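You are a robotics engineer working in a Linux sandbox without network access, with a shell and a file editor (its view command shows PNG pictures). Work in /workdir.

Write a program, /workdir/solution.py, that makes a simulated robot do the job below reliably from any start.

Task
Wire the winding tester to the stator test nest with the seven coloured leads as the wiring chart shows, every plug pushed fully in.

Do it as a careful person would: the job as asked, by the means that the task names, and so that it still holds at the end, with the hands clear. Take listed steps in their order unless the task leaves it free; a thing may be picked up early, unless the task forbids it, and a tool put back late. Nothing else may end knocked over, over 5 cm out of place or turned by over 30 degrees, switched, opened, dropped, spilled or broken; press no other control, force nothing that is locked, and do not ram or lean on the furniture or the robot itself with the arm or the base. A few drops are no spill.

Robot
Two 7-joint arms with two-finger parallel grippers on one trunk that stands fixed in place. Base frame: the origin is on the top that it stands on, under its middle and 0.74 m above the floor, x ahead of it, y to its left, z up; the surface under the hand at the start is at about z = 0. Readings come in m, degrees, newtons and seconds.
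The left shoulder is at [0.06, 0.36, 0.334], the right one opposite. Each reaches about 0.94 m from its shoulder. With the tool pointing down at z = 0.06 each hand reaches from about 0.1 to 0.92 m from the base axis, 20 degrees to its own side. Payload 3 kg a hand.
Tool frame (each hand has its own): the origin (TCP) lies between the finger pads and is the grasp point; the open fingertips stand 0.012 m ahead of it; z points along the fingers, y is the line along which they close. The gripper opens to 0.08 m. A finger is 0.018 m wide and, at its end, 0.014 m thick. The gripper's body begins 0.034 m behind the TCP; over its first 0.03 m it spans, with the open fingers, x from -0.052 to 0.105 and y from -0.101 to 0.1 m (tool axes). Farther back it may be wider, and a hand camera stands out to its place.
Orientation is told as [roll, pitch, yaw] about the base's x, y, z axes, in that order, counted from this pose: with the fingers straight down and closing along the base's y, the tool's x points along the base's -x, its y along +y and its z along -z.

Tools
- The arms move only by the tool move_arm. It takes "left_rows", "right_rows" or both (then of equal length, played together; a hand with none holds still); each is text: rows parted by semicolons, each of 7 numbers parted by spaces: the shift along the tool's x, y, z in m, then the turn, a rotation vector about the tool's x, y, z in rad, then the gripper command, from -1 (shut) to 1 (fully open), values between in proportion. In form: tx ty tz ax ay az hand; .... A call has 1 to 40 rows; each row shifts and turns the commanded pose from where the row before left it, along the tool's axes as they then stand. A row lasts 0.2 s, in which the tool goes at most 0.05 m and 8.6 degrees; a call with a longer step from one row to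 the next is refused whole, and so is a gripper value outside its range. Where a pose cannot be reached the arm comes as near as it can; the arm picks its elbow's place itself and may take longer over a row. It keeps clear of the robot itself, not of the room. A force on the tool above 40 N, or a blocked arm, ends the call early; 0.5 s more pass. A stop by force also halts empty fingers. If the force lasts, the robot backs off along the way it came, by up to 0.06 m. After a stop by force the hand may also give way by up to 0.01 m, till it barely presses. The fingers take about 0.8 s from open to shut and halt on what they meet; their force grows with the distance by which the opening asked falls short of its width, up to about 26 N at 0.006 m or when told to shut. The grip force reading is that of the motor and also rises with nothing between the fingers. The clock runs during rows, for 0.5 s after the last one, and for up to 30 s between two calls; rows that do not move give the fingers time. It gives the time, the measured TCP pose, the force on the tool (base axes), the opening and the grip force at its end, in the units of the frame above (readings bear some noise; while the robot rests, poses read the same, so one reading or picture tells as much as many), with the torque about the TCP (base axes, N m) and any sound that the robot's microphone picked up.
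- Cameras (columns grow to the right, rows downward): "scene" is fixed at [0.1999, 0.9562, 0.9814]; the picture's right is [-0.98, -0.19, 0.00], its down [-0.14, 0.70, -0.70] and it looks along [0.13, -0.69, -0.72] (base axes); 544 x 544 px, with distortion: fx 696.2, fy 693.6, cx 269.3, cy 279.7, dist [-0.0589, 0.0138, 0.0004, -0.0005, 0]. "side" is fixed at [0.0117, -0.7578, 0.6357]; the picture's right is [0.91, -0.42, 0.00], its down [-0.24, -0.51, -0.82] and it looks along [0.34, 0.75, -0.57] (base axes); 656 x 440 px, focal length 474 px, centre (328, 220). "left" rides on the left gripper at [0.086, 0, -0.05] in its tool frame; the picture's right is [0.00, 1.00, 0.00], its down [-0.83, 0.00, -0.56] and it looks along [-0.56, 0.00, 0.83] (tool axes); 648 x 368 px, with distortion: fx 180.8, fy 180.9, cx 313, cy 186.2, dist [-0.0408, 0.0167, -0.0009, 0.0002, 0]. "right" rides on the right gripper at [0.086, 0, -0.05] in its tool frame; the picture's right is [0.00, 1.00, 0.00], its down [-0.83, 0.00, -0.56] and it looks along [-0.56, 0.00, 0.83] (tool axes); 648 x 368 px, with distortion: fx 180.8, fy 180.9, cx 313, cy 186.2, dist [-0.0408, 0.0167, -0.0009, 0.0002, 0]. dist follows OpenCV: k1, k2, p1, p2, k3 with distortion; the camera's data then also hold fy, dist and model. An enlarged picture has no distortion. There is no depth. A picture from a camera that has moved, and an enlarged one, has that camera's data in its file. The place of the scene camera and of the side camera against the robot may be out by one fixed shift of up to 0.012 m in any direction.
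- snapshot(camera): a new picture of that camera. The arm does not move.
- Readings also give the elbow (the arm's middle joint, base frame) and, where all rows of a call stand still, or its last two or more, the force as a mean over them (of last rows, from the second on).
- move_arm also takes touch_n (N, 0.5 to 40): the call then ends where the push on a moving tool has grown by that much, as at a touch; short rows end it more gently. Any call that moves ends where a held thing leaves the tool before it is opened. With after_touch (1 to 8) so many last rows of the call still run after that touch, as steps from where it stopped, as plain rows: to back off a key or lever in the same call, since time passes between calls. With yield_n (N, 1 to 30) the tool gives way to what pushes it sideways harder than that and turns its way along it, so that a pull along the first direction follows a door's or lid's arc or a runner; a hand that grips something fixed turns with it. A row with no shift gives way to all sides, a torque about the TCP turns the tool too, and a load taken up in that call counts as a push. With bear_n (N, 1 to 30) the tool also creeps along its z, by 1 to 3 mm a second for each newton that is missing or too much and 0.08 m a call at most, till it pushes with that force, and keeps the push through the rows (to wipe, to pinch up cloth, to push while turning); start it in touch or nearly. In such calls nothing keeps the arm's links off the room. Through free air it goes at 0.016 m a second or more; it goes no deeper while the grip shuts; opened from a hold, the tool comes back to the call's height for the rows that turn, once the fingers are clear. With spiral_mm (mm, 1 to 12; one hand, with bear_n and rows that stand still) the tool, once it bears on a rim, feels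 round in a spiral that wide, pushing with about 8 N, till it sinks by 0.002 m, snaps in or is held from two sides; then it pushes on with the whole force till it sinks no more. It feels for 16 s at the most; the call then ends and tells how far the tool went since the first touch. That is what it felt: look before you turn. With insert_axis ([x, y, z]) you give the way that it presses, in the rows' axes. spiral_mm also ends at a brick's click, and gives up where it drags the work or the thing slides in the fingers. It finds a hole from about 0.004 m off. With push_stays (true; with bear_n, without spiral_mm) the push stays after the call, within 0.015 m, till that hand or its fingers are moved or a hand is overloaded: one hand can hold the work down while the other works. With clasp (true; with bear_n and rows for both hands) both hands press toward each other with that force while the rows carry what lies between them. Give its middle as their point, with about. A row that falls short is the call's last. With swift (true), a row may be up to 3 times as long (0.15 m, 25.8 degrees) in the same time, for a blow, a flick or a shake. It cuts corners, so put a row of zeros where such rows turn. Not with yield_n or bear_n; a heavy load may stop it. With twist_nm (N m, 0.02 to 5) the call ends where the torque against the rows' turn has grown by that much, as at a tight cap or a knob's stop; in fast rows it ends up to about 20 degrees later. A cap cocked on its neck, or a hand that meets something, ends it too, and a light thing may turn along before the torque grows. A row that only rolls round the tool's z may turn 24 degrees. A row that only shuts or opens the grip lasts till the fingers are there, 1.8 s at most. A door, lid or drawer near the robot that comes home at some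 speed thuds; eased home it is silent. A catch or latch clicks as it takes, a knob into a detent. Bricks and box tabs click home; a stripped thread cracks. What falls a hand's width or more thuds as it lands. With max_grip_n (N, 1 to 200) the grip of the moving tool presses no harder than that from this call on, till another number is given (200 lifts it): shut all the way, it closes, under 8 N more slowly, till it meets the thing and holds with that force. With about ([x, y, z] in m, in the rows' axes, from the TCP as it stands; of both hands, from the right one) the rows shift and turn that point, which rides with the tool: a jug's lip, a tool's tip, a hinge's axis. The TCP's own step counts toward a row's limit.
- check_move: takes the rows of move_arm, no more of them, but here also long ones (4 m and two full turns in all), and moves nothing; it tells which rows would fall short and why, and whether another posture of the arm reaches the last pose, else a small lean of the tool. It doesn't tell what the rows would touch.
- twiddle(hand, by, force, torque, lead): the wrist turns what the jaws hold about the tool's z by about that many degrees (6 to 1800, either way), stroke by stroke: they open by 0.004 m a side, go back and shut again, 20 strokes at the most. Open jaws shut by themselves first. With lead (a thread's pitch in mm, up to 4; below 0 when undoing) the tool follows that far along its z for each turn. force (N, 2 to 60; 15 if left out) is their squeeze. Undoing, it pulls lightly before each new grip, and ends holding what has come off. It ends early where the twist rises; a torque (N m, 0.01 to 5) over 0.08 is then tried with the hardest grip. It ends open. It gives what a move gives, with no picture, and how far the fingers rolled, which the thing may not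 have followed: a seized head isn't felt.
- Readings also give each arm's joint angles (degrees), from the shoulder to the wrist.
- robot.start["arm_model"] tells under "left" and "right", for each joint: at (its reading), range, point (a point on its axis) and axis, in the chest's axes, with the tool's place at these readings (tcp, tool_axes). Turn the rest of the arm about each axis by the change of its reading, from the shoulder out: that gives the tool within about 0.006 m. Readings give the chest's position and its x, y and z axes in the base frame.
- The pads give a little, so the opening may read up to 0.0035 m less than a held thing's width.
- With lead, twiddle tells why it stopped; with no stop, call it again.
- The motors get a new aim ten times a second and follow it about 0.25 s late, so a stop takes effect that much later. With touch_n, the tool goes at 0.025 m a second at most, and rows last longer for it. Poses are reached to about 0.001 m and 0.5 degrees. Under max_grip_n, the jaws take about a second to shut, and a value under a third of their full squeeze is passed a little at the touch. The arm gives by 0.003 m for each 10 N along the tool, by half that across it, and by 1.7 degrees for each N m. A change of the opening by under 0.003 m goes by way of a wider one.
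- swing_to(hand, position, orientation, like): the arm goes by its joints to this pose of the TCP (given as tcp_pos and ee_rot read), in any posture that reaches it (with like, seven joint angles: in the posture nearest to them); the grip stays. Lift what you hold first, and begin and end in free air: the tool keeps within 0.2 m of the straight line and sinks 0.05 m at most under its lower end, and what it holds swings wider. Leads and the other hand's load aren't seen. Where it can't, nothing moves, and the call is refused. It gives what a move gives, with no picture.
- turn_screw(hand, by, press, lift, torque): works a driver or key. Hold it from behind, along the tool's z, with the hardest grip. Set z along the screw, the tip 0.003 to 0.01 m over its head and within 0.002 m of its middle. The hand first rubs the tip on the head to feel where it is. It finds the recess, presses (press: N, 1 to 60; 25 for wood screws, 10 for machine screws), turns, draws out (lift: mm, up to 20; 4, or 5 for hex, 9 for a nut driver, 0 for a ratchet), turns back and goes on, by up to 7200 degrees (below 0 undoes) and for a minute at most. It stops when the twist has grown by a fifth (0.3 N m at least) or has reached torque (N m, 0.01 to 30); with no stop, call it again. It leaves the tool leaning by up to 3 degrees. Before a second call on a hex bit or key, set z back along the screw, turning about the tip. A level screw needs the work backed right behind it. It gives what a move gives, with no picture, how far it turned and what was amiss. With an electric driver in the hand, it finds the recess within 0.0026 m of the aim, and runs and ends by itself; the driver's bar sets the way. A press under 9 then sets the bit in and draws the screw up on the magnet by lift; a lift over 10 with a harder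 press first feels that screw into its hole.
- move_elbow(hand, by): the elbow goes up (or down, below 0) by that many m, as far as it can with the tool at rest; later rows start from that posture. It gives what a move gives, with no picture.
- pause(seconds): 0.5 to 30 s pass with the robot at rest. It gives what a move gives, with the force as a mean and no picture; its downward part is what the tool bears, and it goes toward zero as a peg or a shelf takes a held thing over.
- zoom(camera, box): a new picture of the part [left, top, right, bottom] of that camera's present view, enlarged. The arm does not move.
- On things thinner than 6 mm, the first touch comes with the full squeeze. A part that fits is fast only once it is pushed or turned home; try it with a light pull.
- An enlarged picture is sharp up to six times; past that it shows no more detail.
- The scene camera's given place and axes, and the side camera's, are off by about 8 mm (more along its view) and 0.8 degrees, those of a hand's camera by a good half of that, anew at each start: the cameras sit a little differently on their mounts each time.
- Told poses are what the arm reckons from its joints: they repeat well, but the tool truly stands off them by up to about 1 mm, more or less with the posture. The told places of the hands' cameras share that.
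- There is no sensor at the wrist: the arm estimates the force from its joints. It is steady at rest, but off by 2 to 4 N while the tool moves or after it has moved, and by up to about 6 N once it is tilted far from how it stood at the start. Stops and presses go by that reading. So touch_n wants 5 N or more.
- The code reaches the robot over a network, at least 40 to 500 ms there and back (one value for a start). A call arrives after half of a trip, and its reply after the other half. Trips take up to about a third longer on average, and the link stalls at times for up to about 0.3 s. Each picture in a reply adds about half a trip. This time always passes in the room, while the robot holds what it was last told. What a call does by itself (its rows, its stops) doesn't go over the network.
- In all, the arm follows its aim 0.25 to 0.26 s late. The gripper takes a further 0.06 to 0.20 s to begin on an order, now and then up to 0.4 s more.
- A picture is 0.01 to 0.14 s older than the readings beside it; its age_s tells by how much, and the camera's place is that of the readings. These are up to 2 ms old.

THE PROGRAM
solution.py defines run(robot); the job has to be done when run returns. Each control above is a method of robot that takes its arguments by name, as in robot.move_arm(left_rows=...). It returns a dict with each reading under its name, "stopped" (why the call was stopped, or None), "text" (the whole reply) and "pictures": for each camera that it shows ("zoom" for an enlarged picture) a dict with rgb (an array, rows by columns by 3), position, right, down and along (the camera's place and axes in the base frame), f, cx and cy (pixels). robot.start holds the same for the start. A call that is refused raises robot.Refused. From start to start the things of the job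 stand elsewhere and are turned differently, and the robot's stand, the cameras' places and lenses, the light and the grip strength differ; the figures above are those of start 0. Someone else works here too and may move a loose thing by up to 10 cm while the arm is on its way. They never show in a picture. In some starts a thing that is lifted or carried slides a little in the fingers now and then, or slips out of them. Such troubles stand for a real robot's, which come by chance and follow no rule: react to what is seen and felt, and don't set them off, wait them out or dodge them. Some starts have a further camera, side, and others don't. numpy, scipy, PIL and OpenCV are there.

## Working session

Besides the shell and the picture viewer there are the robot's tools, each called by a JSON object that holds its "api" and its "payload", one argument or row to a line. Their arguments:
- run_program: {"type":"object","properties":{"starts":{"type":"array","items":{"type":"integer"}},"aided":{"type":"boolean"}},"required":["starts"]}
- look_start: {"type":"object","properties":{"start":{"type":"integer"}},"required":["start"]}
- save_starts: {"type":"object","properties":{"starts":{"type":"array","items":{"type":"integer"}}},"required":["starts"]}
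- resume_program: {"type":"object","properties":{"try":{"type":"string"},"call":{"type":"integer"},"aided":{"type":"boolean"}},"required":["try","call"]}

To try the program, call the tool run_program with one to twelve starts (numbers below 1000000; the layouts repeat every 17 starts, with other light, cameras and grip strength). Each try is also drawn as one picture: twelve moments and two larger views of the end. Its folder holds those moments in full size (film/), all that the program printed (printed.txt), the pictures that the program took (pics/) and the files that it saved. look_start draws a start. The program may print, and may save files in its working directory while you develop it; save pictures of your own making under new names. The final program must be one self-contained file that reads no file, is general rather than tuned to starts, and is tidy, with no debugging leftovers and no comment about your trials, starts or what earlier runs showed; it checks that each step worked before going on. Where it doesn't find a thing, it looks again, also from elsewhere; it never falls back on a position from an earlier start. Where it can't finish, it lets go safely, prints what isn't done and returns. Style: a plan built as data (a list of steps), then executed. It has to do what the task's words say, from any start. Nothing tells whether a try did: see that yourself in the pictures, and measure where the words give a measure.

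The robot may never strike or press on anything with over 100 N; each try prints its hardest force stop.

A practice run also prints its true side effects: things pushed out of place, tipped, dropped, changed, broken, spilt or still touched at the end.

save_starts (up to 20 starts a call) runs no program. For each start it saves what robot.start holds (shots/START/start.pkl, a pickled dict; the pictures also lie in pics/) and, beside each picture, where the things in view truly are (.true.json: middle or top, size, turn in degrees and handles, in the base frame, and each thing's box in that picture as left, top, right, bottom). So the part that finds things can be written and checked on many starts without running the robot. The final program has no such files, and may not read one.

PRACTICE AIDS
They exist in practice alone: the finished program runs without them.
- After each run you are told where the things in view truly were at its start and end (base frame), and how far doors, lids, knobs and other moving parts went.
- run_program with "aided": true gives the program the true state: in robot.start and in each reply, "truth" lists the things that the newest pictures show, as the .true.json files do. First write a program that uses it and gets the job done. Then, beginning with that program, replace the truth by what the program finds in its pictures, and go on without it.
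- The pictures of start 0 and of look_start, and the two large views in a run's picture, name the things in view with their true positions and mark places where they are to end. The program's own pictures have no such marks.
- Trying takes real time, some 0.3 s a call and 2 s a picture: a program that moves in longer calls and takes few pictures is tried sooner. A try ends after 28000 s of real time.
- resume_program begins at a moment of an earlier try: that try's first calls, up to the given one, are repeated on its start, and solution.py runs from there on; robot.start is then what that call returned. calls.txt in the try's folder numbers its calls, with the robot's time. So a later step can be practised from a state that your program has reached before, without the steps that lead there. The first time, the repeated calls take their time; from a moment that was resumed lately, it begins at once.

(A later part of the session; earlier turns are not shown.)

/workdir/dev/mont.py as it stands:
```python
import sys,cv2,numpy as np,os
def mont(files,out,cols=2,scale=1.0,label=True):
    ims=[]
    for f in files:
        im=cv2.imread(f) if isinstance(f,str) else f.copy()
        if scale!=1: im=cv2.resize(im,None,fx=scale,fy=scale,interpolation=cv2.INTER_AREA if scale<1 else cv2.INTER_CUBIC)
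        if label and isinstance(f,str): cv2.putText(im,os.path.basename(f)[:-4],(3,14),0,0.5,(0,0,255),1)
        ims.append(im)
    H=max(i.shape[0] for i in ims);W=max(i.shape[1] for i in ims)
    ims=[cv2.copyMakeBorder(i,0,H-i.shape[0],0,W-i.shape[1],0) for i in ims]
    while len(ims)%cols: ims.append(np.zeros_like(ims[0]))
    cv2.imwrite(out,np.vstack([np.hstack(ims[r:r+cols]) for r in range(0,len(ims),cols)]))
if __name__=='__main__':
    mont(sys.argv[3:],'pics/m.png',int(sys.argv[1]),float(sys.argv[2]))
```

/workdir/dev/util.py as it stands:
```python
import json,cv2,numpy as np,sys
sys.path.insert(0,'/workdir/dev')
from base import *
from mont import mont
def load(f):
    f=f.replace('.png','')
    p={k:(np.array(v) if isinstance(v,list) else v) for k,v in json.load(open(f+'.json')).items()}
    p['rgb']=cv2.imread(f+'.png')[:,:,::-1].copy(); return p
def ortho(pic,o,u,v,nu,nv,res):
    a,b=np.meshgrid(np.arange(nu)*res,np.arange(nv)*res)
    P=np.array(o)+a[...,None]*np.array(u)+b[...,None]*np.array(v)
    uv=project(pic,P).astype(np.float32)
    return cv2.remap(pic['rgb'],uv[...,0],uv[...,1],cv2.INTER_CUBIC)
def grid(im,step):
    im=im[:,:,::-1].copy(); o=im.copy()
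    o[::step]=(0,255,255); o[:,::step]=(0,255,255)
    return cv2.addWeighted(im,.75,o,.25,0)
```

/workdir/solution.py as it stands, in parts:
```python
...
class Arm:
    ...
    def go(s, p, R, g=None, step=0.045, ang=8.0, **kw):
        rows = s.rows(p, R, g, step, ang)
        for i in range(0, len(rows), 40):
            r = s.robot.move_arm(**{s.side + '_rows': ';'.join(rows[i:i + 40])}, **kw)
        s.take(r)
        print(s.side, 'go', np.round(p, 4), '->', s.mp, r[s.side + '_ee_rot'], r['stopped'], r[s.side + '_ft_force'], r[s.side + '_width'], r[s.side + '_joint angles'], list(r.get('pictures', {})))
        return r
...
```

View /workdir/pics/m.png

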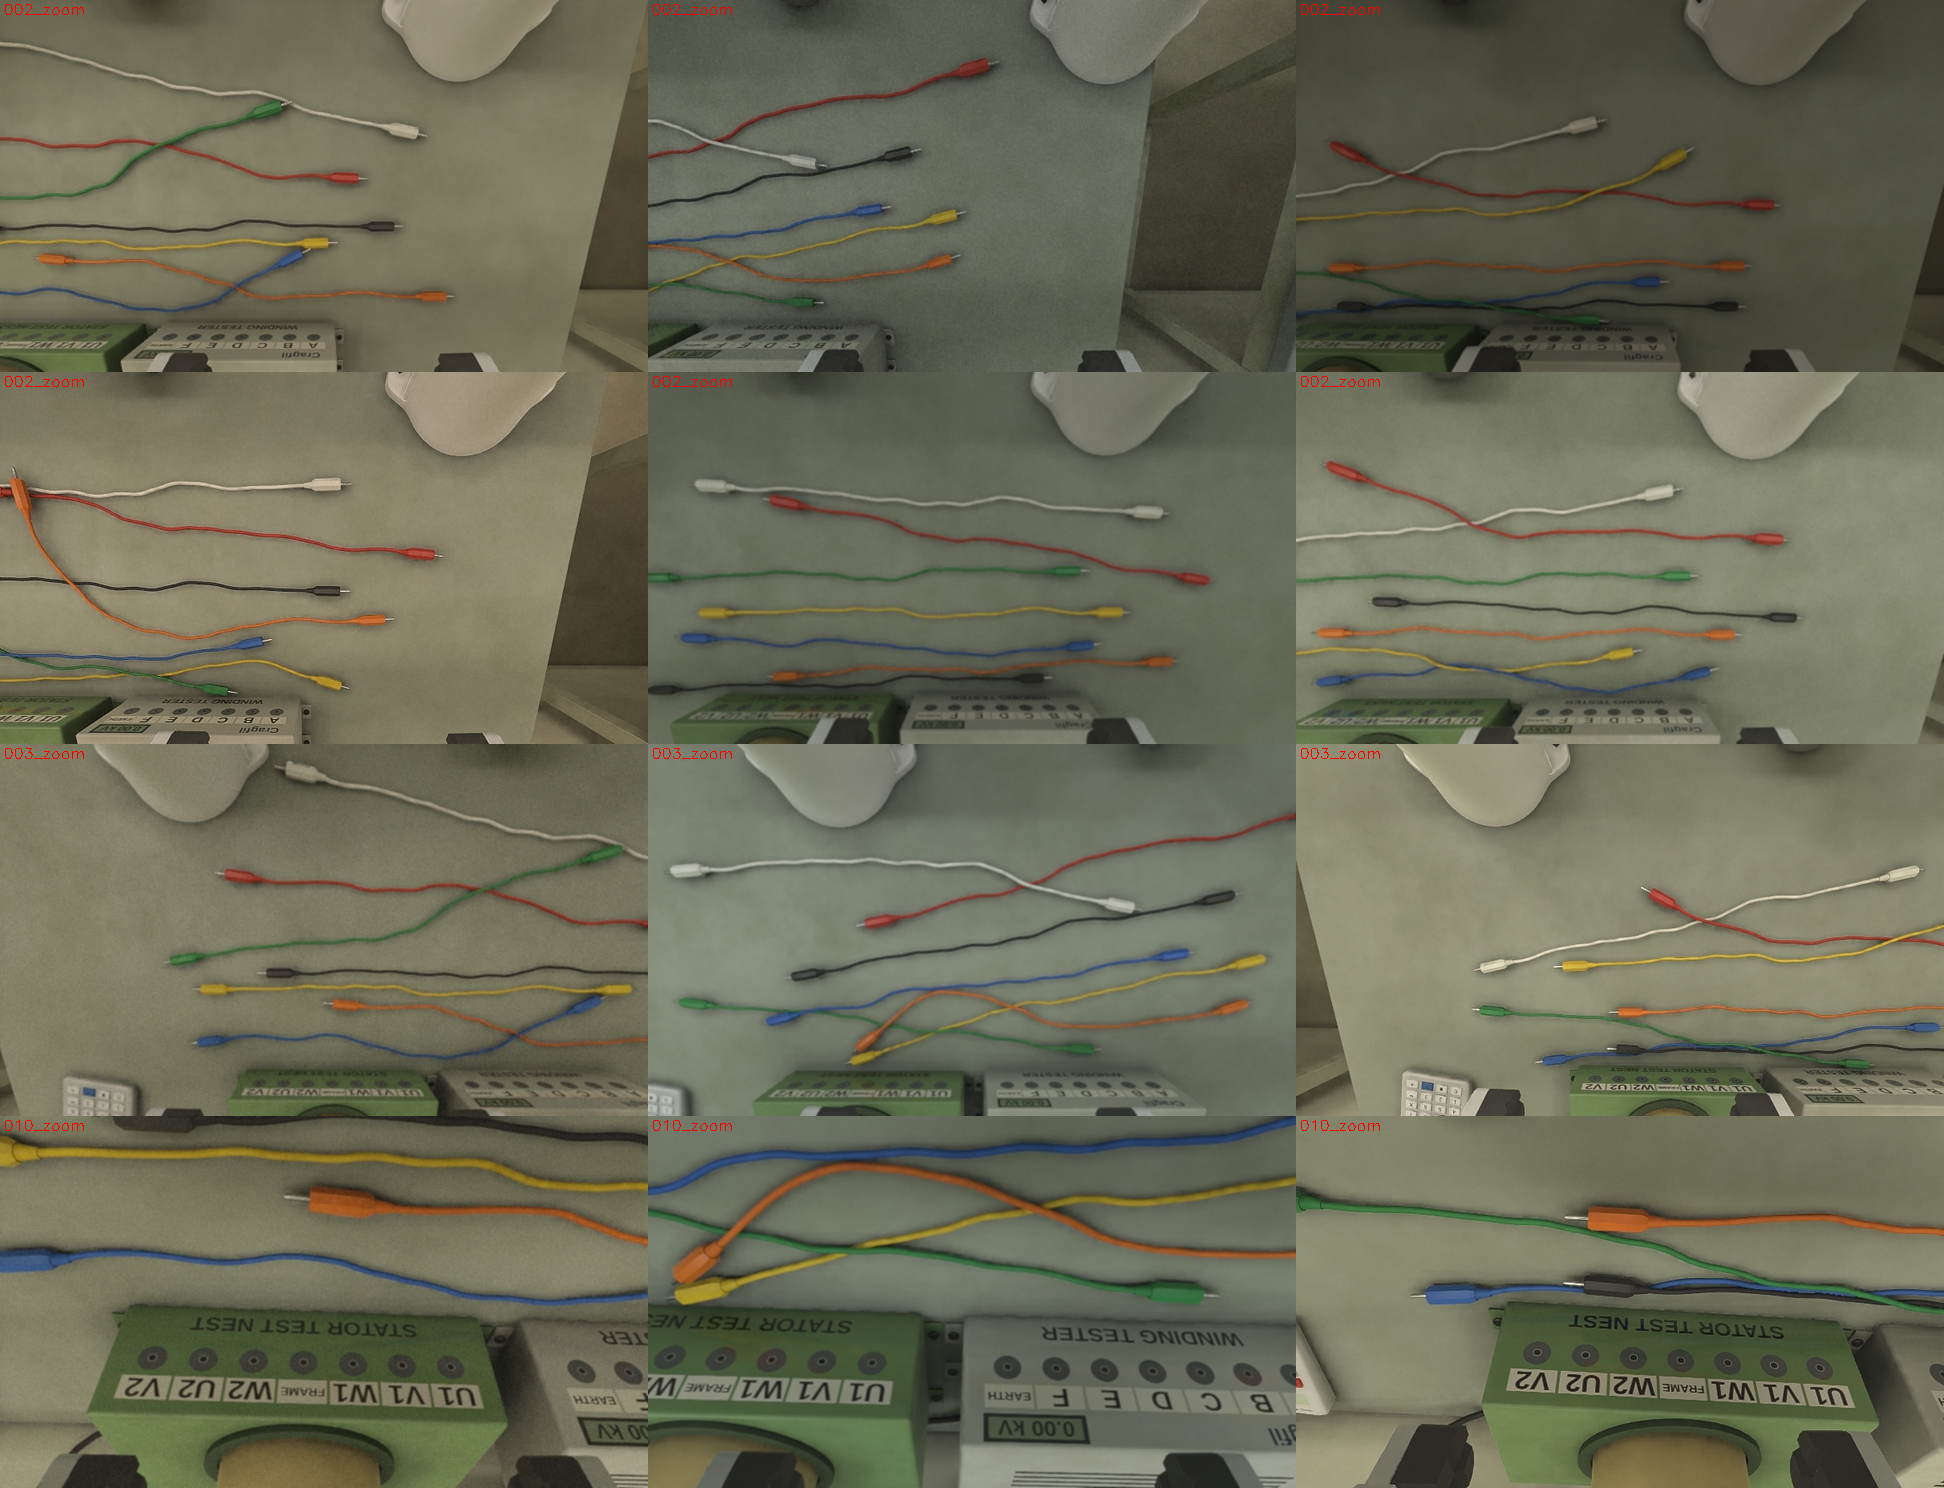

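```bash
mkdir -p /workdir/src; cd /workdir; cat > src/a_head.py <<'EOF'
"""Wire the winding tester to the stator test nest with the seven coloured leads."""
from dataclasses import dataclass, replace

import cv2
import numpy as np
from scipy import ndimage
from scipy.optimize import least_squares
from scipy.spatial.transform import Rotation

# The wiring chart (lead, tester socket, nest socket) and the socket labels from left to right.
CHART = [
    ("red", "A", "U1"),
    ("yellow", "B", "V1"),
    ("blue", "C", "W1"),
    ("white", "D", "U2"),
    ("black", "E", "V2"),
    ("orange", "F", "W2"),
    ("green", "EARTH", "FRAME"),
]
LABELS = {
    "tester": ["A", "B", "C", "D", "E", "F", "EARTH"],
    "nest": ["U1", "V1", "W1", "FRAME", "W2", "U2", "V2"],
}
COLOURS = [row[0] for row in CHART]

# Sizes of the things, in metres.
SOCKET_PITCH, SOCKET_HEIGHT, COLLAR_RADIUS = 0.032, 0.045, 0.009
BOX_HALF_WIDTH, BOX_HEIGHT = 0.125, {"tester": 0.100, "nest": 0.086}
PLUG_RADIUS, PIN_LENGTH, BODY_LENGTH = 0.0065, 0.014, 0.032

UP = np.array([0.0, 0.0, 1.0])


class Trouble(Exception):
    """A step did not work out."""


def heading(yaw):
    """The level unit vector at a yaw in degrees."""
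    return np.array([np.cos(np.radians(yaw)), np.sin(np.radians(yaw)), 0.0])


def wrap(angle):
    return (angle + 180.0) % 360.0 - 180.0


def turn(roll, pitch, yaw):
    return Rotation.from_euler("xyz", [roll, pitch, yaw], degrees=True).as_matrix()


# ---------------------------------------------------------------- cameras

class View:
    """An enlarged hand-camera picture; `mount` is that camera's shift and turn on its mount."""

    def __init__(self, picture, mount):
        self.picture = picture
        self.rgb = np.asarray(picture["rgb"], np.float32)
        self.f = picture["f"]
        self.centre = np.array([picture["cx"], picture["cy"]]) - 0.5
        self.set_mount(mount)

    def set_mount(self, mount):
        told = np.array([self.picture[k] for k in ("right", "down", "along")], float).T
        self.axes = told @ Rotation.from_rotvec(mount[3:]).as_matrix()
        self.position = np.asarray(self.picture["position"], float) + told @ mount[:3]

    def project(self, points):
        local = (np.asarray(points) - self.position) @ self.axes
        return self.f * local[..., :2] / np.maximum(local[..., 2:], 1e-6) + self.centre

    def sees(self, points, margin=1.0):
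        pixels = self.project(points)
        size = np.array(self.rgb.shape[1::-1]) - 1
        return np.all((pixels >= margin) & (pixels <= size - margin), axis=-1)

    def sample(self, points, image=None):
        """Picture values at a two-dimensional array of points in space."""
        pixels = np.clip(self.project(points), -9, 9999).astype(np.float32)
        return cv2.remap(self.rgb if image is None else image, pixels, None, cv2.INTER_LINEAR,
                         borderMode=cv2.BORDER_REPLICATE)


# ---------------------------------------------------------------- the two socket panels

@dataclass
class Panel:
    """A row of seven sockets: the middle one's mouth and the yaw of the way in."""
    middle: np.ndarray
    yaw: float

    @property
    def inward(self):
        return heading(self.yaw)

    @property
    def left(self):
        return heading(self.yaw + 90)

    def socket(self, index):
        return self.middle + np.multiply.outer(3 - np.asarray(index), self.left) * SOCKET_PITCH


def find_panels(view):
    """Roughly place each row of seven dark collars in the picture: {box: (score, panel)}."""
    step = 0.002
    xs, ys = np.arange(0.28, 0.64, step), np.arange(-0.65, 0.65, step)
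    grid = np.stack([*np.meshgrid(xs, ys, indexing="ij"), np.full((len(xs), len(ys)), SOCKET_HEIGHT)], -1)
    logs = np.log(cv2.GaussianBlur(view.rgb, (0, 0), 0.8) + 4)
    rays = [np.array([0, np.cos(a), np.sin(a)]) for a in np.radians([0, 45, 135, 180, 225, 270, 315])]
    inner = np.array([view.sample(grid + 0.0058 * ray, logs)[..., 1] for ray in rays])
    outer = np.array([view.sample(grid + 0.0120 * ray, logs) for ray in rays])
    collar = np.clip((outer[..., 1] - inner).min(0), -0.05, 0.25) * view.sees(grid)
    collar = ndimage.maximum_filter(collar, (3, 1))
    green = np.median(outer[..., 1] - outer[..., 0], axis=0) > 0.2
    found = {}
    for box, score in (("tester", collar * ~green), ("nest", collar * green)):
        for yaw in np.arange(-24.0, 24.1, 1.5):
            shifts = [np.rint(k * SOCKET_PITCH / step * heading(yaw + 90)[:2]).astype(int) for k in range(-3, 4)]
            row = sum(np.roll(score, shift, (0, 1)) for shift in shifts) / 7
            best = np.unravel_index(row.argmax(), row.shape)
            if row[best] > found.get(box, (0.06,))[0]:
                found[box] = (row[best], Panel(grid[best], yaw))
    return found


def find_collar(view, panel, guess, reach):
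    """The middle of the collar within `reach` of `guess`, on the panel's plane, or None."""
    step = 0.0003
    half = int((COLLAR_RADIUS + reach + 0.002) / step)
    span = np.arange(-half, half + 1) * step
    grid = guess + span[None, :, None] * panel.left + span[:, None, None] * UP
    patch = cv2.GaussianBlur(np.log(view.sample(grid)[..., 1] + 4), (0, 0), 1.3)
    gx, gy = (cv2.Sobel(patch, cv2.CV_32F, *d) / 8 * view.sees(grid, 3) for d in ((1, 0), (0, 1)))
    angles = np.linspace(0, 2 * np.pi, 48, endpoint=False)
    rays, radius, n = np.stack([np.cos(angles), np.sin(angles)], 1), COLLAR_RADIUS / step, int(reach / step)
    votes = np.zeros((2 * n + 1, 2 * n + 1))
    for (c, s), (u, v) in zip(rays, np.rint(rays * radius).astype(int) + half):
        window = np.s_[v - n:v + n + 1, u - n:u + n + 1]
        votes += np.clip(gx[window] * c + gy[window] * s - abs(gy[window] * c - gx[window] * s), 0, 0.04)
    middle = np.array(np.unravel_index(votes.argmax(), votes.shape)[::-1]) + half - n
    offsets = np.arange(-4, 4.1, 0.25)
    at = middle + rays[:, None] * (radius + offsets)[:, None]
    slope = sum(ndimage.map_coordinates(g, [at[..., 1], at[..., 0]], order=1) * rays[:, k:k + 1]
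                for k, g in enumerate((gx, gy)))
    weight = np.maximum(slope - 0.6 * slope.max(1, keepdims=True), 0) + 1e-9
    edge, strong = weight @ offsets / weight.sum(1), slope.max(1) > 0.015
    good, shift = strong & (abs(edge) < 2), np.zeros(2)
    for _ in range(3):
        if good.sum() < 26:
            return None
        shift = np.linalg.lstsq(rays[good], edge[good], rcond=None)[0]
        good = strong & (abs(edge - rays @ shift) < 1.2)
    u, v = (middle + shift - half) * step
    return guess + u * panel.left + v * UP


def sight_sockets(view, panel, reach, indices=range(7)):
    """The sockets that show in the picture, as (index, pixel) pairs."""
    sights = []
    for index in indices:
        if view.sees(panel.socket(index), 6):
            middle = find_collar(view, panel, panel.socket(index), reach)
            if middle is not None:
                sights.append((index, view.project(middle)))
    return sights


def adjust(sightings, panels):
    """Fit both panels and both camera mounts to (side, view, box, sights) records.

    Returns the panels, the mounts and the typical misfit in metres.
    """
    def unpack(x):
        fitted = {box: Panel(panels[box].middle * [1, 1, 0] + [x[k], x[k + 1], SOCKET_HEIGHT + x[6]],
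                             panels[box].yaw + np.degrees(x[k + 2])) for box, k in (("tester", 0), ("nest", 3))}
        return fitted, {"left": x[7:13], "right": x[13:19]}

    def misfits(x):
        fitted, mounts = unpack(x)
        out = []
        for side, view, box, sights in sightings:
            view.set_mount(mounts[side])
            points = fitted[box].socket([index for index, _ in sights])
            depth = (points - view.position) @ view.axes[:, 2:]
            out.append(((view.project(points) - [pixel for _, pixel in sights]) * depth / view.f).ravel())
        return np.concatenate(out)

    spread = np.array([0.05, 0.05, 0.3] * 2 + [0.0005] + ([0.003] * 3 + [0.006] * 3) * 2)
    x = least_squares(lambda x: np.r_[misfits(x) / 0.0007, x / spread], np.zeros(19), x_scale=spread,
                      loss="soft_l1", f_scale=1.5).x
    return *unpack(x), float(np.sqrt(np.mean(misfits(x) ** 2)))
EOF
cat > /tmp/a.py <<'EOF'
import sys,glob,time; sys.path.insert(0,'/workdir/dev')
from util import load
exec(open('/workdir/src/a_head.py').read())
np.set_printoptions(precision=4,suppress=True,linewidth=200)
for s in [0,1,2,3,5,6,9,10,11,13,14,16]:
    fs=sorted(glob.glob(f'runs/005_start{s}/pics/*zoom.png'))
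    vs=[View(load(f),np.zeros(6)) for f in fs]
    t=time.time()
    F=[find_panels(v) for v in vs[:4]]
    print(s,'%.1f'%(time.time()-t),[{b[0]:(round(float(x[0]),2),*np.round(x[1].middle[:2]*1000).astype(int).tolist(),float(x[1].yaw)) for b,x in f.items()} for f in F])
    P={b:max((f[b] for f in F if b in f),key=lambda x:x[0])[1] for b in LABELS}
    S=[(('left','right')[i%2],v,b,sight_sockets(v,P[b],0.012)) for i,v in enumerate(vs) for b in P]
    n=[len(x[3]) for x in S]
    P,M,e=adjust([x for x in S if x[3]],P)
    print('   ',n,round(e*1000,2),P['tester'].middle,round(P['tester'].yaw,2),P['nest'].middle,round(P['nest'].yaw,2),np.round(M['left']*1000,1))
EOF
python3 /tmp/a.py
```

```text
0 0.4 [{'t': (0.25, 446, 88, -1.5)}, {'t': (0.25, 450, 94, -1.5)}, {'t': (0.25, 446, 90, -3.0)}, {'t': (0.25, 446, -190, -1.5)}]Traceback (most recent call last):
  File "/tmp/a.py", line 11, in <module>
    P={b:max((f[b] for f in F if b in f),key=lambda x:x[0])[1] for b in LABELS}
         ~~~^^^^^^^^^^^^^^^^^^^^^^^^^^^^^^^^^^^^^^^^^^^^^^^
ValueError: max() iterable argument is empty
```

```bash
cd /workdir; cat > /tmp/b.py <<'EOF'
import sys,glob,time; sys.path.insert(0,'/workdir/dev')
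from util import load
exec(open('/workdir/src/a_head.py').read())
np.set_printoptions(precision=2,suppress=True,linewidth=200)
for s in [0,1,2,3,5,6,9,10,11,13,14,16]:
    fs=sorted(glob.glob(f'runs/005_start{s}/pics/*zoom.png'))
    out=[]
    for f in fs[2:4]:
        v=View(load(f),np.zeros(6))
        P=find_panels(v)
        p=max(P.values(),key=lambda x:x[0])[1]
        c=np.median(v.sample((p.socket(np.arange(6)+.5))[None])[0],0); t=np.median(v.rgb[:100].reshape(-1,3),0)
        l=np.log(c+4)-np.log(t+4)
        out+=[c,t,l-l.mean()]
    print(s,*out)
EOF
python3 /tmp/b.py
```

```text
0 [107.19 100.16  80.8 ] [104. 100.  77.] [ 0.   -0.02  0.02] [67.71 81.12 47.71] [107. 103.  78.] [-0.06  0.15 -0.09]
1 [92.12 95.41 85.25] [85. 92. 80.] [ 0.02 -0.02  0.  ] [56.58 70.88 43.99] [86. 88. 76.] [-0.02  0.17 -0.14]
2 [102.67 107.57  92.98] [100. 107.  88.] [-0.   -0.02  0.02] [105.77 105.52  89.54] [101. 103.  81.] [-0.01 -0.03  0.04]
3 [ 98.07 100.46  87.5 ] [95. 97. 80.] [-0.02 -0.02  0.04] [63.89 81.33 51.74] [95. 97. 80.] [-0.06  0.15 -0.09]
5 [83.93 88.47 76.65] [83. 87. 73.] [-0.01 -0.01  0.02] [94.16 98.7  86.03] [93. 98. 84.] [-0.   -0.01  0.01]
6 [61.57 61.45 50.31] [65. 65. 51.] [-0.01 -0.01  0.03] [69.5  83.95 50.68] [111. 111.  88.] [-0.04  0.14 -0.11]
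9 [124.23 125.44 110.56] [117. 120. 103.] [ 0.   -0.01  0.01] [78.21 98.65 66.84] [117. 123. 109.] [-0.03  0.14 -0.11]
10 [92.94 88.86 75.21] [95. 92. 73.] [-0.01 -0.02  0.04] [62.34 74.45 48.07] [99. 99. 82.] [-0.04  0.13 -0.1 ]
11 [116.06 109.62  90.66] [114. 107.  84.] [-0.02 -0.01  0.04] [119.25 122.79 105.61] [114. 119. 100.] [ 0.   -0.01  0.01]
13 [94.17 96.69 85.22] [ 95. 100.  82.] [-0.01 -0.03  0.04] [52.43 66.21 41.75] [88. 93. 77.] [-0.03  0.14 -0.11]
14 [114.53 115.12  96.95] [107. 108.  88.] [-0.01 -0.01  0.02] [67.67 82.91 48.64] [104. 103.  83.] [-0.04  0.17 -0.13]
16 [113.42 111.73  97.59] [114. 113.  93.] [-0.02 -0.02  0.04] [71.99 86.07 53.24] [117. 114.  92.] [-0.05  0.15 -0.1 ]
```

```bash
cd /workdir; python3 - <<'EOF'
s=open('src/a_head.py').read()
s=s.replace("""    green = np.median(outer[..., 1] - outer[..., 0], axis=0) > 0.2
""","""    green = np.median((outer - np.median(logs, axis=(0, 1))) @ [-0.5, 1, -0.5], axis=0) > 0.09
""")
open('src/a_head.py','w').write(s)
EOF
python3 /tmp/a.py
```

```text
0 0.4 [{'t': (0.25, 446, 88, -1.5), 'n': (0.1, 444, -192, -1.5)}, {'t': (0.25, 450, 94, -1.5), 'n': (0.18, 450, -188, -1.5)}, {'t': (0.25, 446, 90, -3.0)}, {'t': (0.11, 456, -28, 0.0), 'n': (0.25, 446, -190, -1.5)}]
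    [5, 2, 6, 5, 7, 1, 3, 7, 7, 0, 2, 7] 0.15 [0.4473 0.089  0.0452] -0.0 [ 0.4471 -0.1909  0.0452] -0.08 [-0.8 -0.3  1.  -5.1  1.3 -1.7]
1 0.4 [{'t': (0.25, 446, 140, -1.5), 'n': (0.12, 444, -136, 0.0)}, {'t': (0.18, 454, 154, -1.5), 'n': (0.19, 454, -130, 0.0)}, {'t': (0.25, 442, 142, -1.5), 'n': (0.11, 440, -134, -3.0)}, {'n': (0.18, 458, -132, 1.5)}]
    [5, 0, 2, 7, 7, 2, 1, 7, 7, 0, 0, 7] 0.15 [0.4481 0.141  0.0448] -0.18 [ 0.4486 -0.1386  0.0448] 0.2 [ 2.3  1.6 -2.7 -0.7 -5.4  2.3]
2 0.4 [{'t': (0.25, 444, 40, -1.5)}, {'t': (0.22, 454, 54, 0.0), 'n': (0.13, 454, -240, -1.5)}, {'t': (0.25, 438, 44, -1.5)}, {'t': (0.14, 452, 54, 1.5), 'n': (0.09, 452, -308, -1.5)}]
    [7, 0, 1, 7, 6, 0, 4, 0, 7, 0, 3, 0] 0.17 [0.4471 0.0418 0.0451] 0.06 [ 0.4477 -0.2387  0.0451] 0.07 [-1.3  4.2  3.5 -0.9  3.3  2.1]
3 0.4 [{'t': (0.25, 446, 134, -1.5), 'n': (0.14, 446, -148, -1.5)}, {'t': (0.21, 450, 138, -1.5), 'n': (0.22, 450, -140, 0.0)}, {'t': (0.25, 442, 136, -1.5), 'n': (0.07, 450, -148, 1.5)}, {'t': (0.08, 432, -20, -13.5), 'n': (0.25, 448, -140, -1.5)}]
    [7, 5, 5, 6, 7, 2, 2, 7, 7, 1, 0, 7] 0.17 [0.4471 0.1401 0.0451] 0.01 [ 0.4472 -0.1395  0.0451] -0.02 [ 2.  -0.3  3.5 -6.2  6.8 -0.1]
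5 0.4 [{'t': (0.25, 446, -60, -1.5)}, {'t': (0.25, 450, -58, -1.5), 'n': (0.15, 450, -342, -1.5)}, {'t': (0.18, 440, -56, -1.5)}, {'t': (0.25, 446, -58, -1.5), 'n': (0.22, 448, -340, -1.5)}]
    [6, 0, 4, 4, 4, 0, 7, 6, 4, 0, 6, 5] 0.13 [ 0.4478 -0.0606  0.0449] -0.15 [ 0.4479 -0.3404  0.0449] -0.13 [ 1.2  0.7 -1.  -3.7 -4.1 -0.1]
6 0.4 [{'t': (0.25, 446, 144, -1.5), 'n': (0.16, 444, -138, -1.5)}, {'t': (0.21, 446, 134, -1.5), 'n': (0.23, 444, -138, -1.5)}, {'t': (0.25, 444, 146, -3.0), 'n': (0.11, 434, -132, -6.0)}, {'t': (0.12, 452, -138, -1.5), 'n': (0.2, 442, -138, -1.5)}]
    [4, 3, 5, 7, 7, 3, 2, 6, 7, 1, 0, 6] 0.25 [0.4485 0.1413 0.0449] -0.1 [ 0.4485 -0.1384  0.0449] -0.11 [-3.2  2.7  3.2  0.9  0.2 -4.9]
9 0.4 [{'t': (0.25, 452, 38, -1.5), 'n': (0.06, 444, -244, -6.0)}, {'t': (0.25, 454, 44, -1.5), 'n': (0.22, 448, -240, -1.5)}, {'t': (0.25, 452, 38, -3.0)}, {'t': (0.18, 454, 46, -1.5), 'n': (0.25, 448, -238, -3.0)}]
    [7, 0, 7, 7, 7, 0, 5, 7, 7, 0, 3, 7] 0.16 [0.4473 0.0402 0.0449] -0.14 [ 0.4471 -0.2396  0.0449] -0.06 [ 0.8 -1.4  6.   4.2 -4.4 -1.6]
10 0.4 [{'t': (0.25, 444, 242, -1.5), 'n': (0.2, 446, -42, -1.5)}, {'t': (0.13, 452, -46, 0.0), 'n': (0.19, 448, -46, -1.5)}, {'t': (0.25, 438, 240, -1.5), 'n': (0.21, 442, -38, -1.5)}, {'t': (0.12, 454, -46, -1.5), 'n': (0.25, 446, -48, -1.5)}]
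    [7, 7, 2, 5, 7, 5, 0, 2, 7, 4, 0, 1] 1.35 [0.4475 0.237  0.0452] 0.12 [ 0.4484 -0.045   0.0452] -0.12 [-4.9  4.8  2.8  1.1 -0.3  2.5]
11 0.4 [{'t': (0.25, 448, 36, -1.5), 'n': (0.06, 444, -246, -3.0)}, {'t': (0.25, 452, 40, 0.0), 'n': (0.21, 454, -240, 0.0)}, {'t': (0.25, 448, 40, -3.0)}, {'t': (0.18, 452, 42, -1.5), 'n': (0.18, 456, -242, 0.0)}]
    [4, 0, 5, 7, 7, 0, 5, 7, 7, 0, 3, 7] 0.18 [0.4478 0.042  0.0451] -0.11 [ 0.4491 -0.2374  0.0451] 0.29 [ 1.  -0.5  3.1  1.1  3.4 -4.9]
13 0.4 [{'t': (0.25, 442, 242, -1.5), 'n': (0.14, 442, -36, -1.5)}, {'t': (0.11, 448, -68, 0.0), 'n': (0.13, 446, -36, 0.0)}, {'t': (0.25, 442, 240, -3.0), 'n': (0.21, 440, -34, -1.5)}, {'t': (0.15, 450, -38, -1.5), 'n': (0.21, 444, -38, -3.0)}]
    [3, 2, 0, 4, 0, 3, 0, 4, 0, 3, 0, 3] 0.2 [0.4493 0.2429 0.0447] -0.12 [ 0.4494 -0.0368  0.0447] -0.45 [ 1.8  3.5  0.4 -6.3  0.4 -1.4]
14 0.4 [{'t': (0.25, 450, 190, -1.5), 'n': (0.15, 450, -90, -1.5)}, {'t': (0.16, 442, 188, -1.5), 'n': (0.18, 444, -90, 0.0)}, {'t': (0.25, 446, 192, -1.5), 'n': (0.14, 452, -90, -1.5)}, {'t': (0.06, 448, -24, 1.5), 'n': (0.25, 440, -92, 0.0)}]
    [3, 0, 2, 6, 6, 0, 0, 7, 7, 0, 0, 7] 0.15 [0.4486 0.1904 0.0451] -0.05 [ 0.4485 -0.0888  0.0451] -0.03 [-2.2 -0.4 -0.6  0.5  3.  -0.3]
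16 0.4 [{'t': (0.25, 444, 40, -1.5), 'n': (0.08, 442, -240, -3.0)}, {'t': (0.25, 448, 38, -1.5), 'n': (0.2, 448, -240, 0.0)}, {'t': (0.25, 442, 44, -1.5)}, {'t': (0.18, 452, 40, -4.5), 'n': (0.25, 446, -238, -1.5)}]
    [4, 3, 3, 6, 7, 0, 3, 4, 7, 0, 3, 4] 0.16 [0.4485 0.0388 0.045 ] 0.09 [ 0.4488 -0.2407  0.045 ] 0.05 [ -2.4  -1.2   2.4 -11.9   0.2  -1.8]
```

```bash
cd /workdir; cat > src/b_hand.py <<'EOF'


# ---------------------------------------------------------------- arms

TOOL_DOWN = np.diag([-1.0, 1.0, -1.0])
SHOULDER = {"left": np.array([0.06, 0.36, 0.334]), "right": np.array([0.06, -0.36, 0.334])}
SIGN = {"left": 1, "right": -1}
OTHER = {"left": "right", "right": "left"}
FULL_OPENING = 0.08


@dataclass
class Pose:
    """A tool pose; a negative pitch points the fingers ahead, along the yaw."""
    at: np.ndarray
    yaw: float = 0.0
    pitch: float = 0.0
    roll: float = 0.0

    def __post_init__(self):
        self.at = np.array(self.at, float)

    @property
    def axes(self):
        return turn(self.roll, self.pitch, self.yaw) @ TOOL_DOWN

    def moved(self, shift):
        return replace(self, at=self.at + shift)

    def at_height(self, z):
        return replace(self, at=[self.at[0], self.at[1], z])

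    def toward(self, other, share):
        angles = [a + share * (b - a) for a, b in
                  ((self.yaw, other.yaw), (self.pitch, other.pitch), (self.roll, other.roll))]
        return Pose(self.at + share * (other.at - self.at), *angles)


def wrist_twist(side, pose):
    """The yaw of the pose, counted from the middle of the last joint's range."""
    wrist = pose.at - 0.207 * pose.axes[:, 2] - SHOULDER[side]
    return wrap(pose.yaw - np.degrees(np.arctan2(wrist[1], wrist[0])) + 45 * SIGN[side])


def strain(side, pose):
    """0 for a pose in the middle of the arm's range, 1 and more for one at its ends."""
    distance = np.linalg.norm(pose.at - 0.207 * pose.axes[:, 2] - SHOULDER[side])
    return max((0.42 - distance) / 0.11, (distance - 0.66) / 0.12, (abs(wrist_twist(side, pose)) - 100) / 50, 0)


def unwound(side, pose):
    """The same pose, its yaw shifted by whole turns to lie within the last joint's range."""
    wrist = pose.at - 0.207 * pose.axes[:, 2] - SHOULDER[side]
    return replace(pose, yaw=wrist_twist(side, pose) + np.degrees(np.arctan2(wrist[1], wrist[0])) - 45 * SIGN[side])


class Hand:
    """One arm with its gripper and camera."""

    def __init__(self, robot, side):
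        self.robot, self.side = robot, side
        self.reply, self.camera = robot.start, robot.start["pictures"][side]
        self.mount = np.zeros(6)
        self.opening = FULL_OPENING
        self.aim = self.pose
        lens = np.array([self.camera[k] for k in ("right", "down", "along")], float).T
        self.lens_axes = self.aim.axes.T @ lens
        self.lens_place = self.aim.axes.T @ (self.camera["position"] - self.aim.at)

    def read(self, name):
        return np.array(self.reply[f"{self.side}_{name}"], float)

    @property
    def pose(self):
        roll, pitch, yaw = self.read("ee_rot")
        return unwound(self.side, Pose(self.read("tcp_pos"), yaw, pitch, roll))

    def rows(self, path, step=0.04, angle=7.0):
        """Rows along the path from the present aim, each with the aim at its end."""
        rows, now, grip = [], self.aim, 2 * self.opening / FULL_OPENING - 1
        for goal in path:
            begin, goal = now, unwound(self.side, goal)
            swing = np.linalg.norm([goal.yaw - now.yaw, goal.pitch - now.pitch, goal.roll - now.roll])
            count = int(max(np.linalg.norm(goal.at - now.at) / step, swing / angle)) + 1
            for k in range(1, count + 1):
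                then = begin.toward(goal, k / count)
                row = [*now.axes.T @ (then.at - now.at), *Rotation.from_matrix(now.axes.T @ then.axes).as_rotvec(), grip]
                rows.append((" ".join(f"{value:.6f}" for value in row), then))
                now = then
        return rows

    def move(self, *path, step=0.04, angle=7.0, **options):
        """Follow the path; returns why the arm stopped early, or None."""
        rows = self.rows(path, step, angle)
        for first in range(0, len(rows), 40):
            part = rows[first:first + 40]
            self.reply = self.robot.move_arm(**{f"{self.side}_rows": ";".join(row for row, _ in part)}, **options)
            self.aim, pose = part[-1][1], self.pose
            short = np.linalg.norm(pose.at - self.aim.at) > 0.012 or abs(wrap(pose.yaw - self.aim.yaw)) > 3
            if self.reply["stopped"] or short:
                self.aim = pose
                return self.reply["stopped"] or "out of reach"
        return None

    def go(self, *path, **options):
        stopped = self.move(*path, **options)
        if stopped:
            raise Trouble(f"the {self.side} arm stopped: {stopped}")

    def grip(self, opening):
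        self.opening = opening
        self.move(self.aim)
        return float(self.read("width"))

    def look(self, target, zoom):
        """An enlarged picture with the target as near its middle as the camera's field allows."""
        pose, camera = self.pose, self.camera
        ray = (pose.axes.T @ (target - pose.at) - self.lens_place) @ self.lens_axes
        ray = ray[:2] / max(ray[2], 1e-3)
        size = np.array(camera["rgb"].shape[1::-1])
        half = size / zoom / 2
        middle = np.clip(camera["f"] * ray + [camera["cx"], camera["cy"]], half, size - half)
        box = [int(round(value)) for value in (*(middle - half), *(middle + half))]
        return View(self.robot.zoom(camera=self.side, box=box)["pictures"]["zoom"], self.mount)
EOF
cat > dev/exp.py <<'EOF'

import time, pickle
LOG = open('log.txt', 'w')
def log(*a):
    print(*[np.round(x, 4).tolist() if isinstance(x, np.ndarray) else x for x in a], file=LOG, flush=True)
def setup(robot):
    H = {s: Hand(robot, s) for s in SIGN}
    views = {}
    for s, h in H.items():
        h.go(Pose([0.33, 0.2 * SIGN[s], 0.31], 0, 20))
    for s, h in H.items():
        views[s] = h.look([0.27, 0.2 * SIGN[s], 0], 1.6)
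    F = [find_panels(v) for v in views.values()]
    P = {b: max((f[b] for f in F if b in f), key=lambda x: x[0])[1] for b in LABELS}
    S = []
    for s, h in H.items():
        H[OTHER[s]].go(Pose([0.30, -0.62 * SIGN[s], 0.42], 0, 0))
        box = 'nest' if s == 'left' else 'tester'
        m = P[box].middle
        for yaw, pitch, d, z in [(0, 15, 0.12, 0.2), (-40 * SIGN[s], -15, 0.14, 0.15), (0, -15, 0.10, 0.13), (30 * SIGN[s], -15, 0.14, 0.15)]:
            h.go(Pose(m - d * heading(yaw), yaw, pitch).at_height(z))
            v = h.look(m, 2.0)
            for b in P:
                x = sight_sockets(v, P[b], 0.012)
                if x: S.append((s, v, b, x))
            log(s, yaw, [len(x[3]) for x in S], h.read('joint angles'), strain(s, h.aim))
        h.go(h.aim.at_height(0.3))
    P, M, e = adjust(S, P)
    for s in H: H[s].mount = M[s]
    log(P, M, e)
    return H, P
def truth(r, c):
    return [(t['name'], t['centre'], t.get('tilt')) for t in r.get('truth', []) if c in t['name'] and 'plug' in t['name']]
def run(robot):
    H, P = setup(robot)
    for s, c, yaw, box, k, col in [('right', [0.305, 0.278], 90, 'tester', 4, 'black'), ('left', [0.308, -0.262], -90, 'nest', 6, 'black'),
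                                   ('right', [0.243, 0.228], 86, 'tester', 0, 'red'), ('left', [0.19, -0.307], -98, 'nest', 0, 'red')]:
        h, o = H[s], H[OTHER[s]]
        o.go(o.aim.at_height(0.3), Pose([0.30, -0.62 * SIGN[s], 0.42], 0, 0))
        face = np.array([*c, 0.0065]) + 0.015 * heading(yaw)
        g = Pose(face - 0.0235 * heading(yaw), yaw, -17).at_height(0.0152)
        h.opening = 0.026
        h.go(g.at_height(0.25), g.at_height(0.115)); h.look(face - 0.016 * heading(yaw), 3)
        h.go(g.at_height(0.04)); h.look(face - 0.016 * heading(yaw), 3)
        h.go(g, step=0.01); f0 = h.read('ft_force'); h.look(face - 0.016 * heading(yaw), 4)
        w = h.grip(0); log('grip', w, h.read('finger_force'), f0, h.read('ft_force'), h.read('tcp_pos'), h.read('joint angles'))
        h.look(face - 0.016 * heading(yaw), 4)
        h.go(g.at_height(0.08), step=0.015)
        sock, p = P[box].socket(k), P[box]
        tgt = Pose(sock - 0.0235 * p.inward + (0.0152 - 0.0065) * UP, p.yaw, -17)
        h.go(tgt.moved(-0.07 * p.inward + 0.02 * UP), tgt.moved(-0.022 * p.inward), step=0.025, angle=6)
        log('pre', h.read('tcp_pos'), h.aim, h.read('ee_rot'), h.read('ft_force'), h.read('width'), h.read('joint angles'))
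        h.look(sock - 0.01 * p.inward, 4); r = robot.snapshot(camera='scene'); log(truth(r, col), sock)
        for d in np.arange(-0.016, 0.0061, 0.002):
            st = h.move(tgt.moved(d * p.inward))
            log(round(d, 4), st, h.read('tcp_pos') - tgt.at, h.read('ft_force'), h.read('width'), [l for l in h.reply['text'].split('\n') if 'sound' in l or 'hear' in l])
            if st or h.read('ft_force')[0] < -22: break
        h.look(sock - 0.01 * p.inward, 4)
        h.move(replace(h.pose, at=h.pose.at)); h.grip(0.019); log('open', h.read('width'), h.read('ft_force'))
        h.go(h.aim.moved(0.02 * UP), step=0.01); h.go(h.aim.moved(0.07 * UP - 0.01 * p.inward))
        h.look(sock - 0.01 * p.inward, 4); r = robot.snapshot(camera='scene'); log(truth(r, col), sock)
EOF
cat src/a_head.py src/b_hand.py dev/exp.py > solution.py
```

```text
(no output)
```

{"api": "run_program", "payload": {
  "starts": [0],
  "aided": true
}}

```text
start 0: the program crashed; ended at 165 s after 122 calls; force stops 0; side effects: none; picture: runs/006_start0/film.png
truly, at the start (base frame, m): white test lead middle [0.135, 0.035, 0.003]; white plug middle [0.187, 0.3, 0.006], turned 160.0 degrees; white plug middle [0.083, -0.23, 0.006], turned 108.0 degrees; red test lead middle [0.212, -0.038, 0.003]; red plug middle [0.243, 0.228, 0.006], turned -159.0 degrees; red plug middle [0.19, -0.307, 0.006], turned -21.0 degrees; green test lead middle [0.241, -0.123, 0.003]; green plug middle [0.163, 0.133, 0.006], turned -156.0 degrees; green plug middle [0.291, -0.386, 0.006], turned 18.0 degrees; black test lead middle [0.306, 0.008, 0.003]; black plug middle [0.305, 0.278, 0.006], turned 173.0 degrees; black plug middle [0.308, -0.262, 0.006], turned 84.0 degrees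; yellow test lead middle [0.329, -0.08, 0.003]; yellow plug middle [0.327, 0.19, 0.006], turned 8.0 degrees; yellow plug middle [0.33, -0.35, 0.006], turned 166.0 degrees; orange test lead middle [0.386, 0.091, 0.003]
truly, at the end (base frame, m): white test lead middle [0.135, 0.035, 0.003]; white plug middle [0.187, 0.3, 0.006], turned 156.0 degrees; white plug middle [0.083, -0.23, 0.006], turned 116.0 degrees; red test lead middle [0.267, 0.01, 0.012]; red plug middle [0.433, 0.186, 0.045], turned -91.0 degrees; red plug middle [0.194, -0.244, 0.006], turned 170.0 degrees; green test lead middle [0.248, -0.12, 0.003]; green plug middle [0.165, 0.134, 0.006], turned -158.0 degrees; green plug middle [0.291, -0.386, 0.006], turned 22.0 degrees; black test lead middle [0.349, -0.115, 0.014]; black plug middle [0.433, 0.058, 0.045], turned -20.0 degrees; black plug middle [0.39, -0.318, 0.013], turned -59.0 degrees; yellow test lead middle [0.338, -0.081, 0.003]; yellow plug middle [0.327, 0.188, 0.006], turned 162.0 degrees; yellow plug middle [0.375, -0.348, 0.006], turned 109.0 degrees; orange test lead middle [0.386, 0.091, 0.003]
Traceback (most recent call last):
  File "solution.py", line 359, in run
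    h.go(g.at_height(0.25), g.at_height(0.115)); h.look(face - 0.016 * heading(yaw), 3)
    ~~~~^^^^^^^^^^^^^^^^^^^^^^^^^^^^^^^^^^^^^^^
  File "solution.py", line 300, in go
    raise Trouble(f"the {self.side} arm stopped: {stopped}")
<run_path>.Trouble: the left arm stopped: out of reach
```

```bash
cd /workdir; ls runs/006*; cat runs/006*/log.txt || cat log.txt
```

```text
calls.txt
film
film.png
log.txt
pics
printed.txt
solution.py
left 0 [3, 7] [39.2, 25.5, 24.0, 105.6, 3.5, 58.5, 60.0] 0.09371815880128452
left -40 [3, 7, 1, 7] [38.3, 12.8, 18.3, 138.0, -27.2, 17.2, 40.8] 0
left 0 [3, 7, 1, 7, 1, 7] [55.7, 26.8, 8.6, 115.1, -30.3, 35.5, 87.4] 0.23830045060287147
left 30 [3, 7, 1, 7, 1, 7, 4, 7] [65.0, 36.0, 5.9, 93.9, -22.5, 55.4, 113.7] 0.9237235321448748
right 0 [3, 7, 1, 7, 1, 7, 4, 7, 5, 2] [21.8, 12.2, 34.8, 125.6, 7.1, 53.1, 51.7] 0
right 40 [3, 7, 1, 7, 1, 7, 4, 7, 5, 2, 7, 1] [18.8, 1.6, 30.8, 154.9, -19.6, 9.4, 28.5] 0.1652603324514915
right 0 [3, 7, 1, 7, 1, 7, 4, 7, 5, 2, 7, 1, 7, 1] [35.0, 16.5, 22.7, 133.5, -41.3, 29.2, 92.5] 0.1515901660478488
right -30 [3, 7, 1, 7, 1, 7, 4, 7, 5, 2, 7, 1, 7, 1, 4, 3] [44.9, 23.1, 22.1, 117.5, -32.9, 47.5, 119.4] 0.8631677434972608
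{'tester': Panel(middle=array([0.44853592, 0.0897371 , 0.04519202]), yaw=np.float64(-0.22684065989491642)), 'nest': Panel(middle=array([ 0.4474653 , -0.19052685,  0.04519202]), yaw=np.float64(-0.30773769643294285))} {'left': array([ 0.00130451,  0.00076492,  0.00160871, -0.00383724, -0.00247138,
        0.00282764]), 'right': array([-8.81850749e-04,  5.95473523e-05,  5.76132118e-03, -3.77576496e-03,
       -7.38653567e-04, -2.16586910e-03])} 0.00021502751416220496
grip 0.0121 25.7 [0.3, -0.4, -0.4] [-0.1, -1.2, -0.7] [0.3045, 0.2698, 0.0153] [42.7, 50.8, 23.9, 104.3, -35.1, 15.7, -1.2]
pre [0.4027, 0.0585, 0.0537] Pose(at=array([0.40290958, 0.05791749, 0.05389202]), yaw=np.float64(-0.22684065989491842), pitch=np.float64(-17.0), roll=np.float64(0.0)) [0.0, -17.0, -0.1] [-0.1, 1.0, 1.2] 0.0121 [68.6, 28.0, -17.9, 132.9, -28.1, 11.2, 80.7]
[('black plug', [0.411, 0.058, 0.045], 90), ('black plug', [0.315, -0.319, 0.007], 90)] [0.4484, 0.0577, 0.0452]
-0.016 None [-0.0158, 0.001, -0.0001] [1.2, -0.9, -0.1] 0.0121 []
-0.014 None [-0.0142, 0.0011, -0.0004] [-0.4, 0.5, 0.3] 0.0121 []
-0.012 None [-0.0122, 0.0003, -0.0004] [-4.2, -3.8, 4.0] 0.0121 []
-0.01 None [-0.0107, 0.0005, -0.0001] [-2.3, -2.7, 0.9] 0.0121 []
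-0.008 None [-0.0097, 0.0001, -0.0001] [-2.0, -2.5, 2.3] 0.0121 []
-0.006 None [-0.0073, 0.0002, -0.0004] [-2.7, -3.3, 0.2] 0.0121 []
-0.004 None [-0.006, 0.0002, -0.0004] [-5.3, -2.8, 2.4] 0.0121 []
-0.002 None [-0.0052, 0.0004, -0.0002] [-9.0, -3.1, 3.4] 0.0121 []
0.0 None [-0.0044, 0.0004, -0.0003] [-9.9, -3.4, 3.8] 0.0121 []
0.002 None [-0.0015, 0.0005, -0.0002] [-9.2, -3.1, 1.7] 0.0121 ['heard: snap']
0.004 None [-0.0001, 0.0004, -0.0002] [-9.8, -3.2, 2.4] 0.0121 []
0.006 None [-0.0, 0.0004, -0.0002] [-16.9, -3.7, 2.7] 0.0121 []
open 0.0191 [0.7, 0.9, 1.8]
[('black plug', [0.433, 0.058, 0.045], 90), ('black plug', [0.315, -0.32, 0.007], 90)] [0.4484, 0.0577, 0.0452]
grip 0.0027 26.0 [-0.5, 1.2, 3.4] [0.9, 0.2, 1.4] [0.3093, -0.2543, 0.0184] [89.6, 47.7, -20.3, 104.8, 57.5, 21.6, -64.9]
pre [0.4014, -0.2873, 0.0548] Pose(at=array([ 0.40145034, -0.28628108,  0.05389202]), yaw=np.float64(-0.3077376964329659), pitch=np.float64(-17.0), roll=np.float64(0.0)) [0.0, -17.0, -0.5] [-0.5, 0.9, -0.9] 0.0027 [96.4, 60.7, -39.9, 85.4, 28.4, 39.4, 53.2]
[('black plug', [0.433, 0.058, 0.045], 90), ('black plug', [0.374, -0.322, 0.018], 69)] [0.4469, -0.2865, 0.0452]
-0.016 None [-0.016, -0.0006, 0.0002] [-0.6, 0.2, -0.9] 0.0027 []
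-0.014 None [-0.0134, 0.0002, 0.0001] [-0.4, -0.1, -0.8] 0.0027 []
-0.012 None [-0.0113, -0.0004, -0.0003] [-0.1, 0.4, -1.4] 0.0027 []
-0.01 None [-0.0097, -0.0002, 0.0] [-0.2, 0.2, -1.1] 0.0027 []
-0.008 None [-0.0074, -0.0006, -0.0003] [-0.4, 0.9, -1.1] 0.0027 []
-0.006 None [-0.0057, -0.0005, -0.0002] [-0.3, 1.1, -1.0] 0.0027 []
-0.004 None [-0.0034, 0.0002, -0.0004] [-0.2, 1.0, -0.3] 0.0027 []
-0.002 None [-0.0014, -0.0003, 0.0007] [-0.2, 1.0, -0.6] 0.0027 []
0.0 None [0.0, -0.0004, -0.0003] [0.7, 0.4, -0.3] 0.0027 []
0.002 None [0.0026, -0.0008, -0.0002] [0.0, 1.9, -0.3] 0.0027 []
0.004 None [0.0043, -0.0005, -0.0001] [-0.4, 1.1, -1.0] 0.0027 []
0.006 None [0.0062, -0.0002, 0.0] [-0.2, 1.2, -1.2] 0.0027 []
open 0.0187 [0.2, 2.0, -0.9]
[('black plug', [0.433, 0.058, 0.045], 90), ('black plug', [0.39, -0.318, 0.013], 91)] [0.4469, -0.2865, 0.0452]
grip 0.0121 26.1 [-1.1, -1.4, 0.4] [-1.1, -1.0, -0.3] [0.2416, 0.2202, 0.0153] [78.8, 39.7, -1.9, 119.2, 39.9, 5.7, -47.6]
pre [0.4029, 0.1872, 0.054] Pose(at=array([0.40341635, 0.18591649, 0.05389202]), yaw=np.float64(-0.22684065989491842), pitch=np.float64(-17.0), roll=np.float64(0.0)) [-0.1, -16.9, 0.1] [0.5, 0.3, 2.4] 0.0125 [105.4, 53.6, -46.0, 108.2, 40.6, 30.0, 39.3]
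[('red plug', [0.411, 0.187, 0.045], 90), ('red plug', [0.193, -0.254, 0.006], 90)] [0.4489, 0.1857, 0.0452]
-0.016 None [-0.0169, 0.0013, -0.0002] [-0.8, 0.5, -0.2] 0.0121 []
-0.014 None [-0.0144, 0.0007, -0.0004] [-0.2, 2.0, 0.4] 0.0121 []
-0.012 None [-0.0133, 0.0009, -0.0003] [-3.3, -1.7, 0.1] 0.0121 []
-0.01 None [-0.0109, 0.0005, -0.0003] [-3.3, -2.6, 2.7] 0.0121 []
-0.008 None [-0.0096, 0.0004, -0.0002] [-3.5, -2.6, 1.0] 0.0121 []
-0.006 None [-0.0075, 0.0002, -0.0003] [-4.0, -2.2, -0.3] 0.0121 []
-0.004 None [-0.0062, 0.0003, -0.0003] [-7.5, -4.2, 1.0] 0.0121 []
-0.002 None [-0.0056, 0.0005, 0.0] [-9.3, -3.4, 3.0] 0.0121 []
0.0 None [-0.0046, 0.0006, -0.0003] [-10.8, -4.2, 2.3] 0.0121 []
0.002 None [-0.0019, 0.0006, -0.0003] [-8.2, -3.1, 2.8] 0.0121 ['heard: snap']
0.004 None [-0.0006, 0.0005, -0.0001] [-10.3, -3.0, 1.5] 0.0121 []
0.006 None [-0.0005, 0.0006, -0.0001] [-15.5, -5.9, 3.3] 0.0121 []
open 0.0191 [1.1, -0.2, 0.5]
[('red plug', [0.433, 0.186, 0.045], 90), ('red plug', [0.194, -0.244, 0.006], 90)] [0.4489, 0.1857, 0.0452]
```

```bash
cd /workdir; f=($(ls runs/006_start0/pics/*zoom.png)); python3 dev/mont.py 3 1 ${f[@]:10:7} ${f[@]:24:7} runs/006_start0/film/11*
```

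```text
(no output)
```

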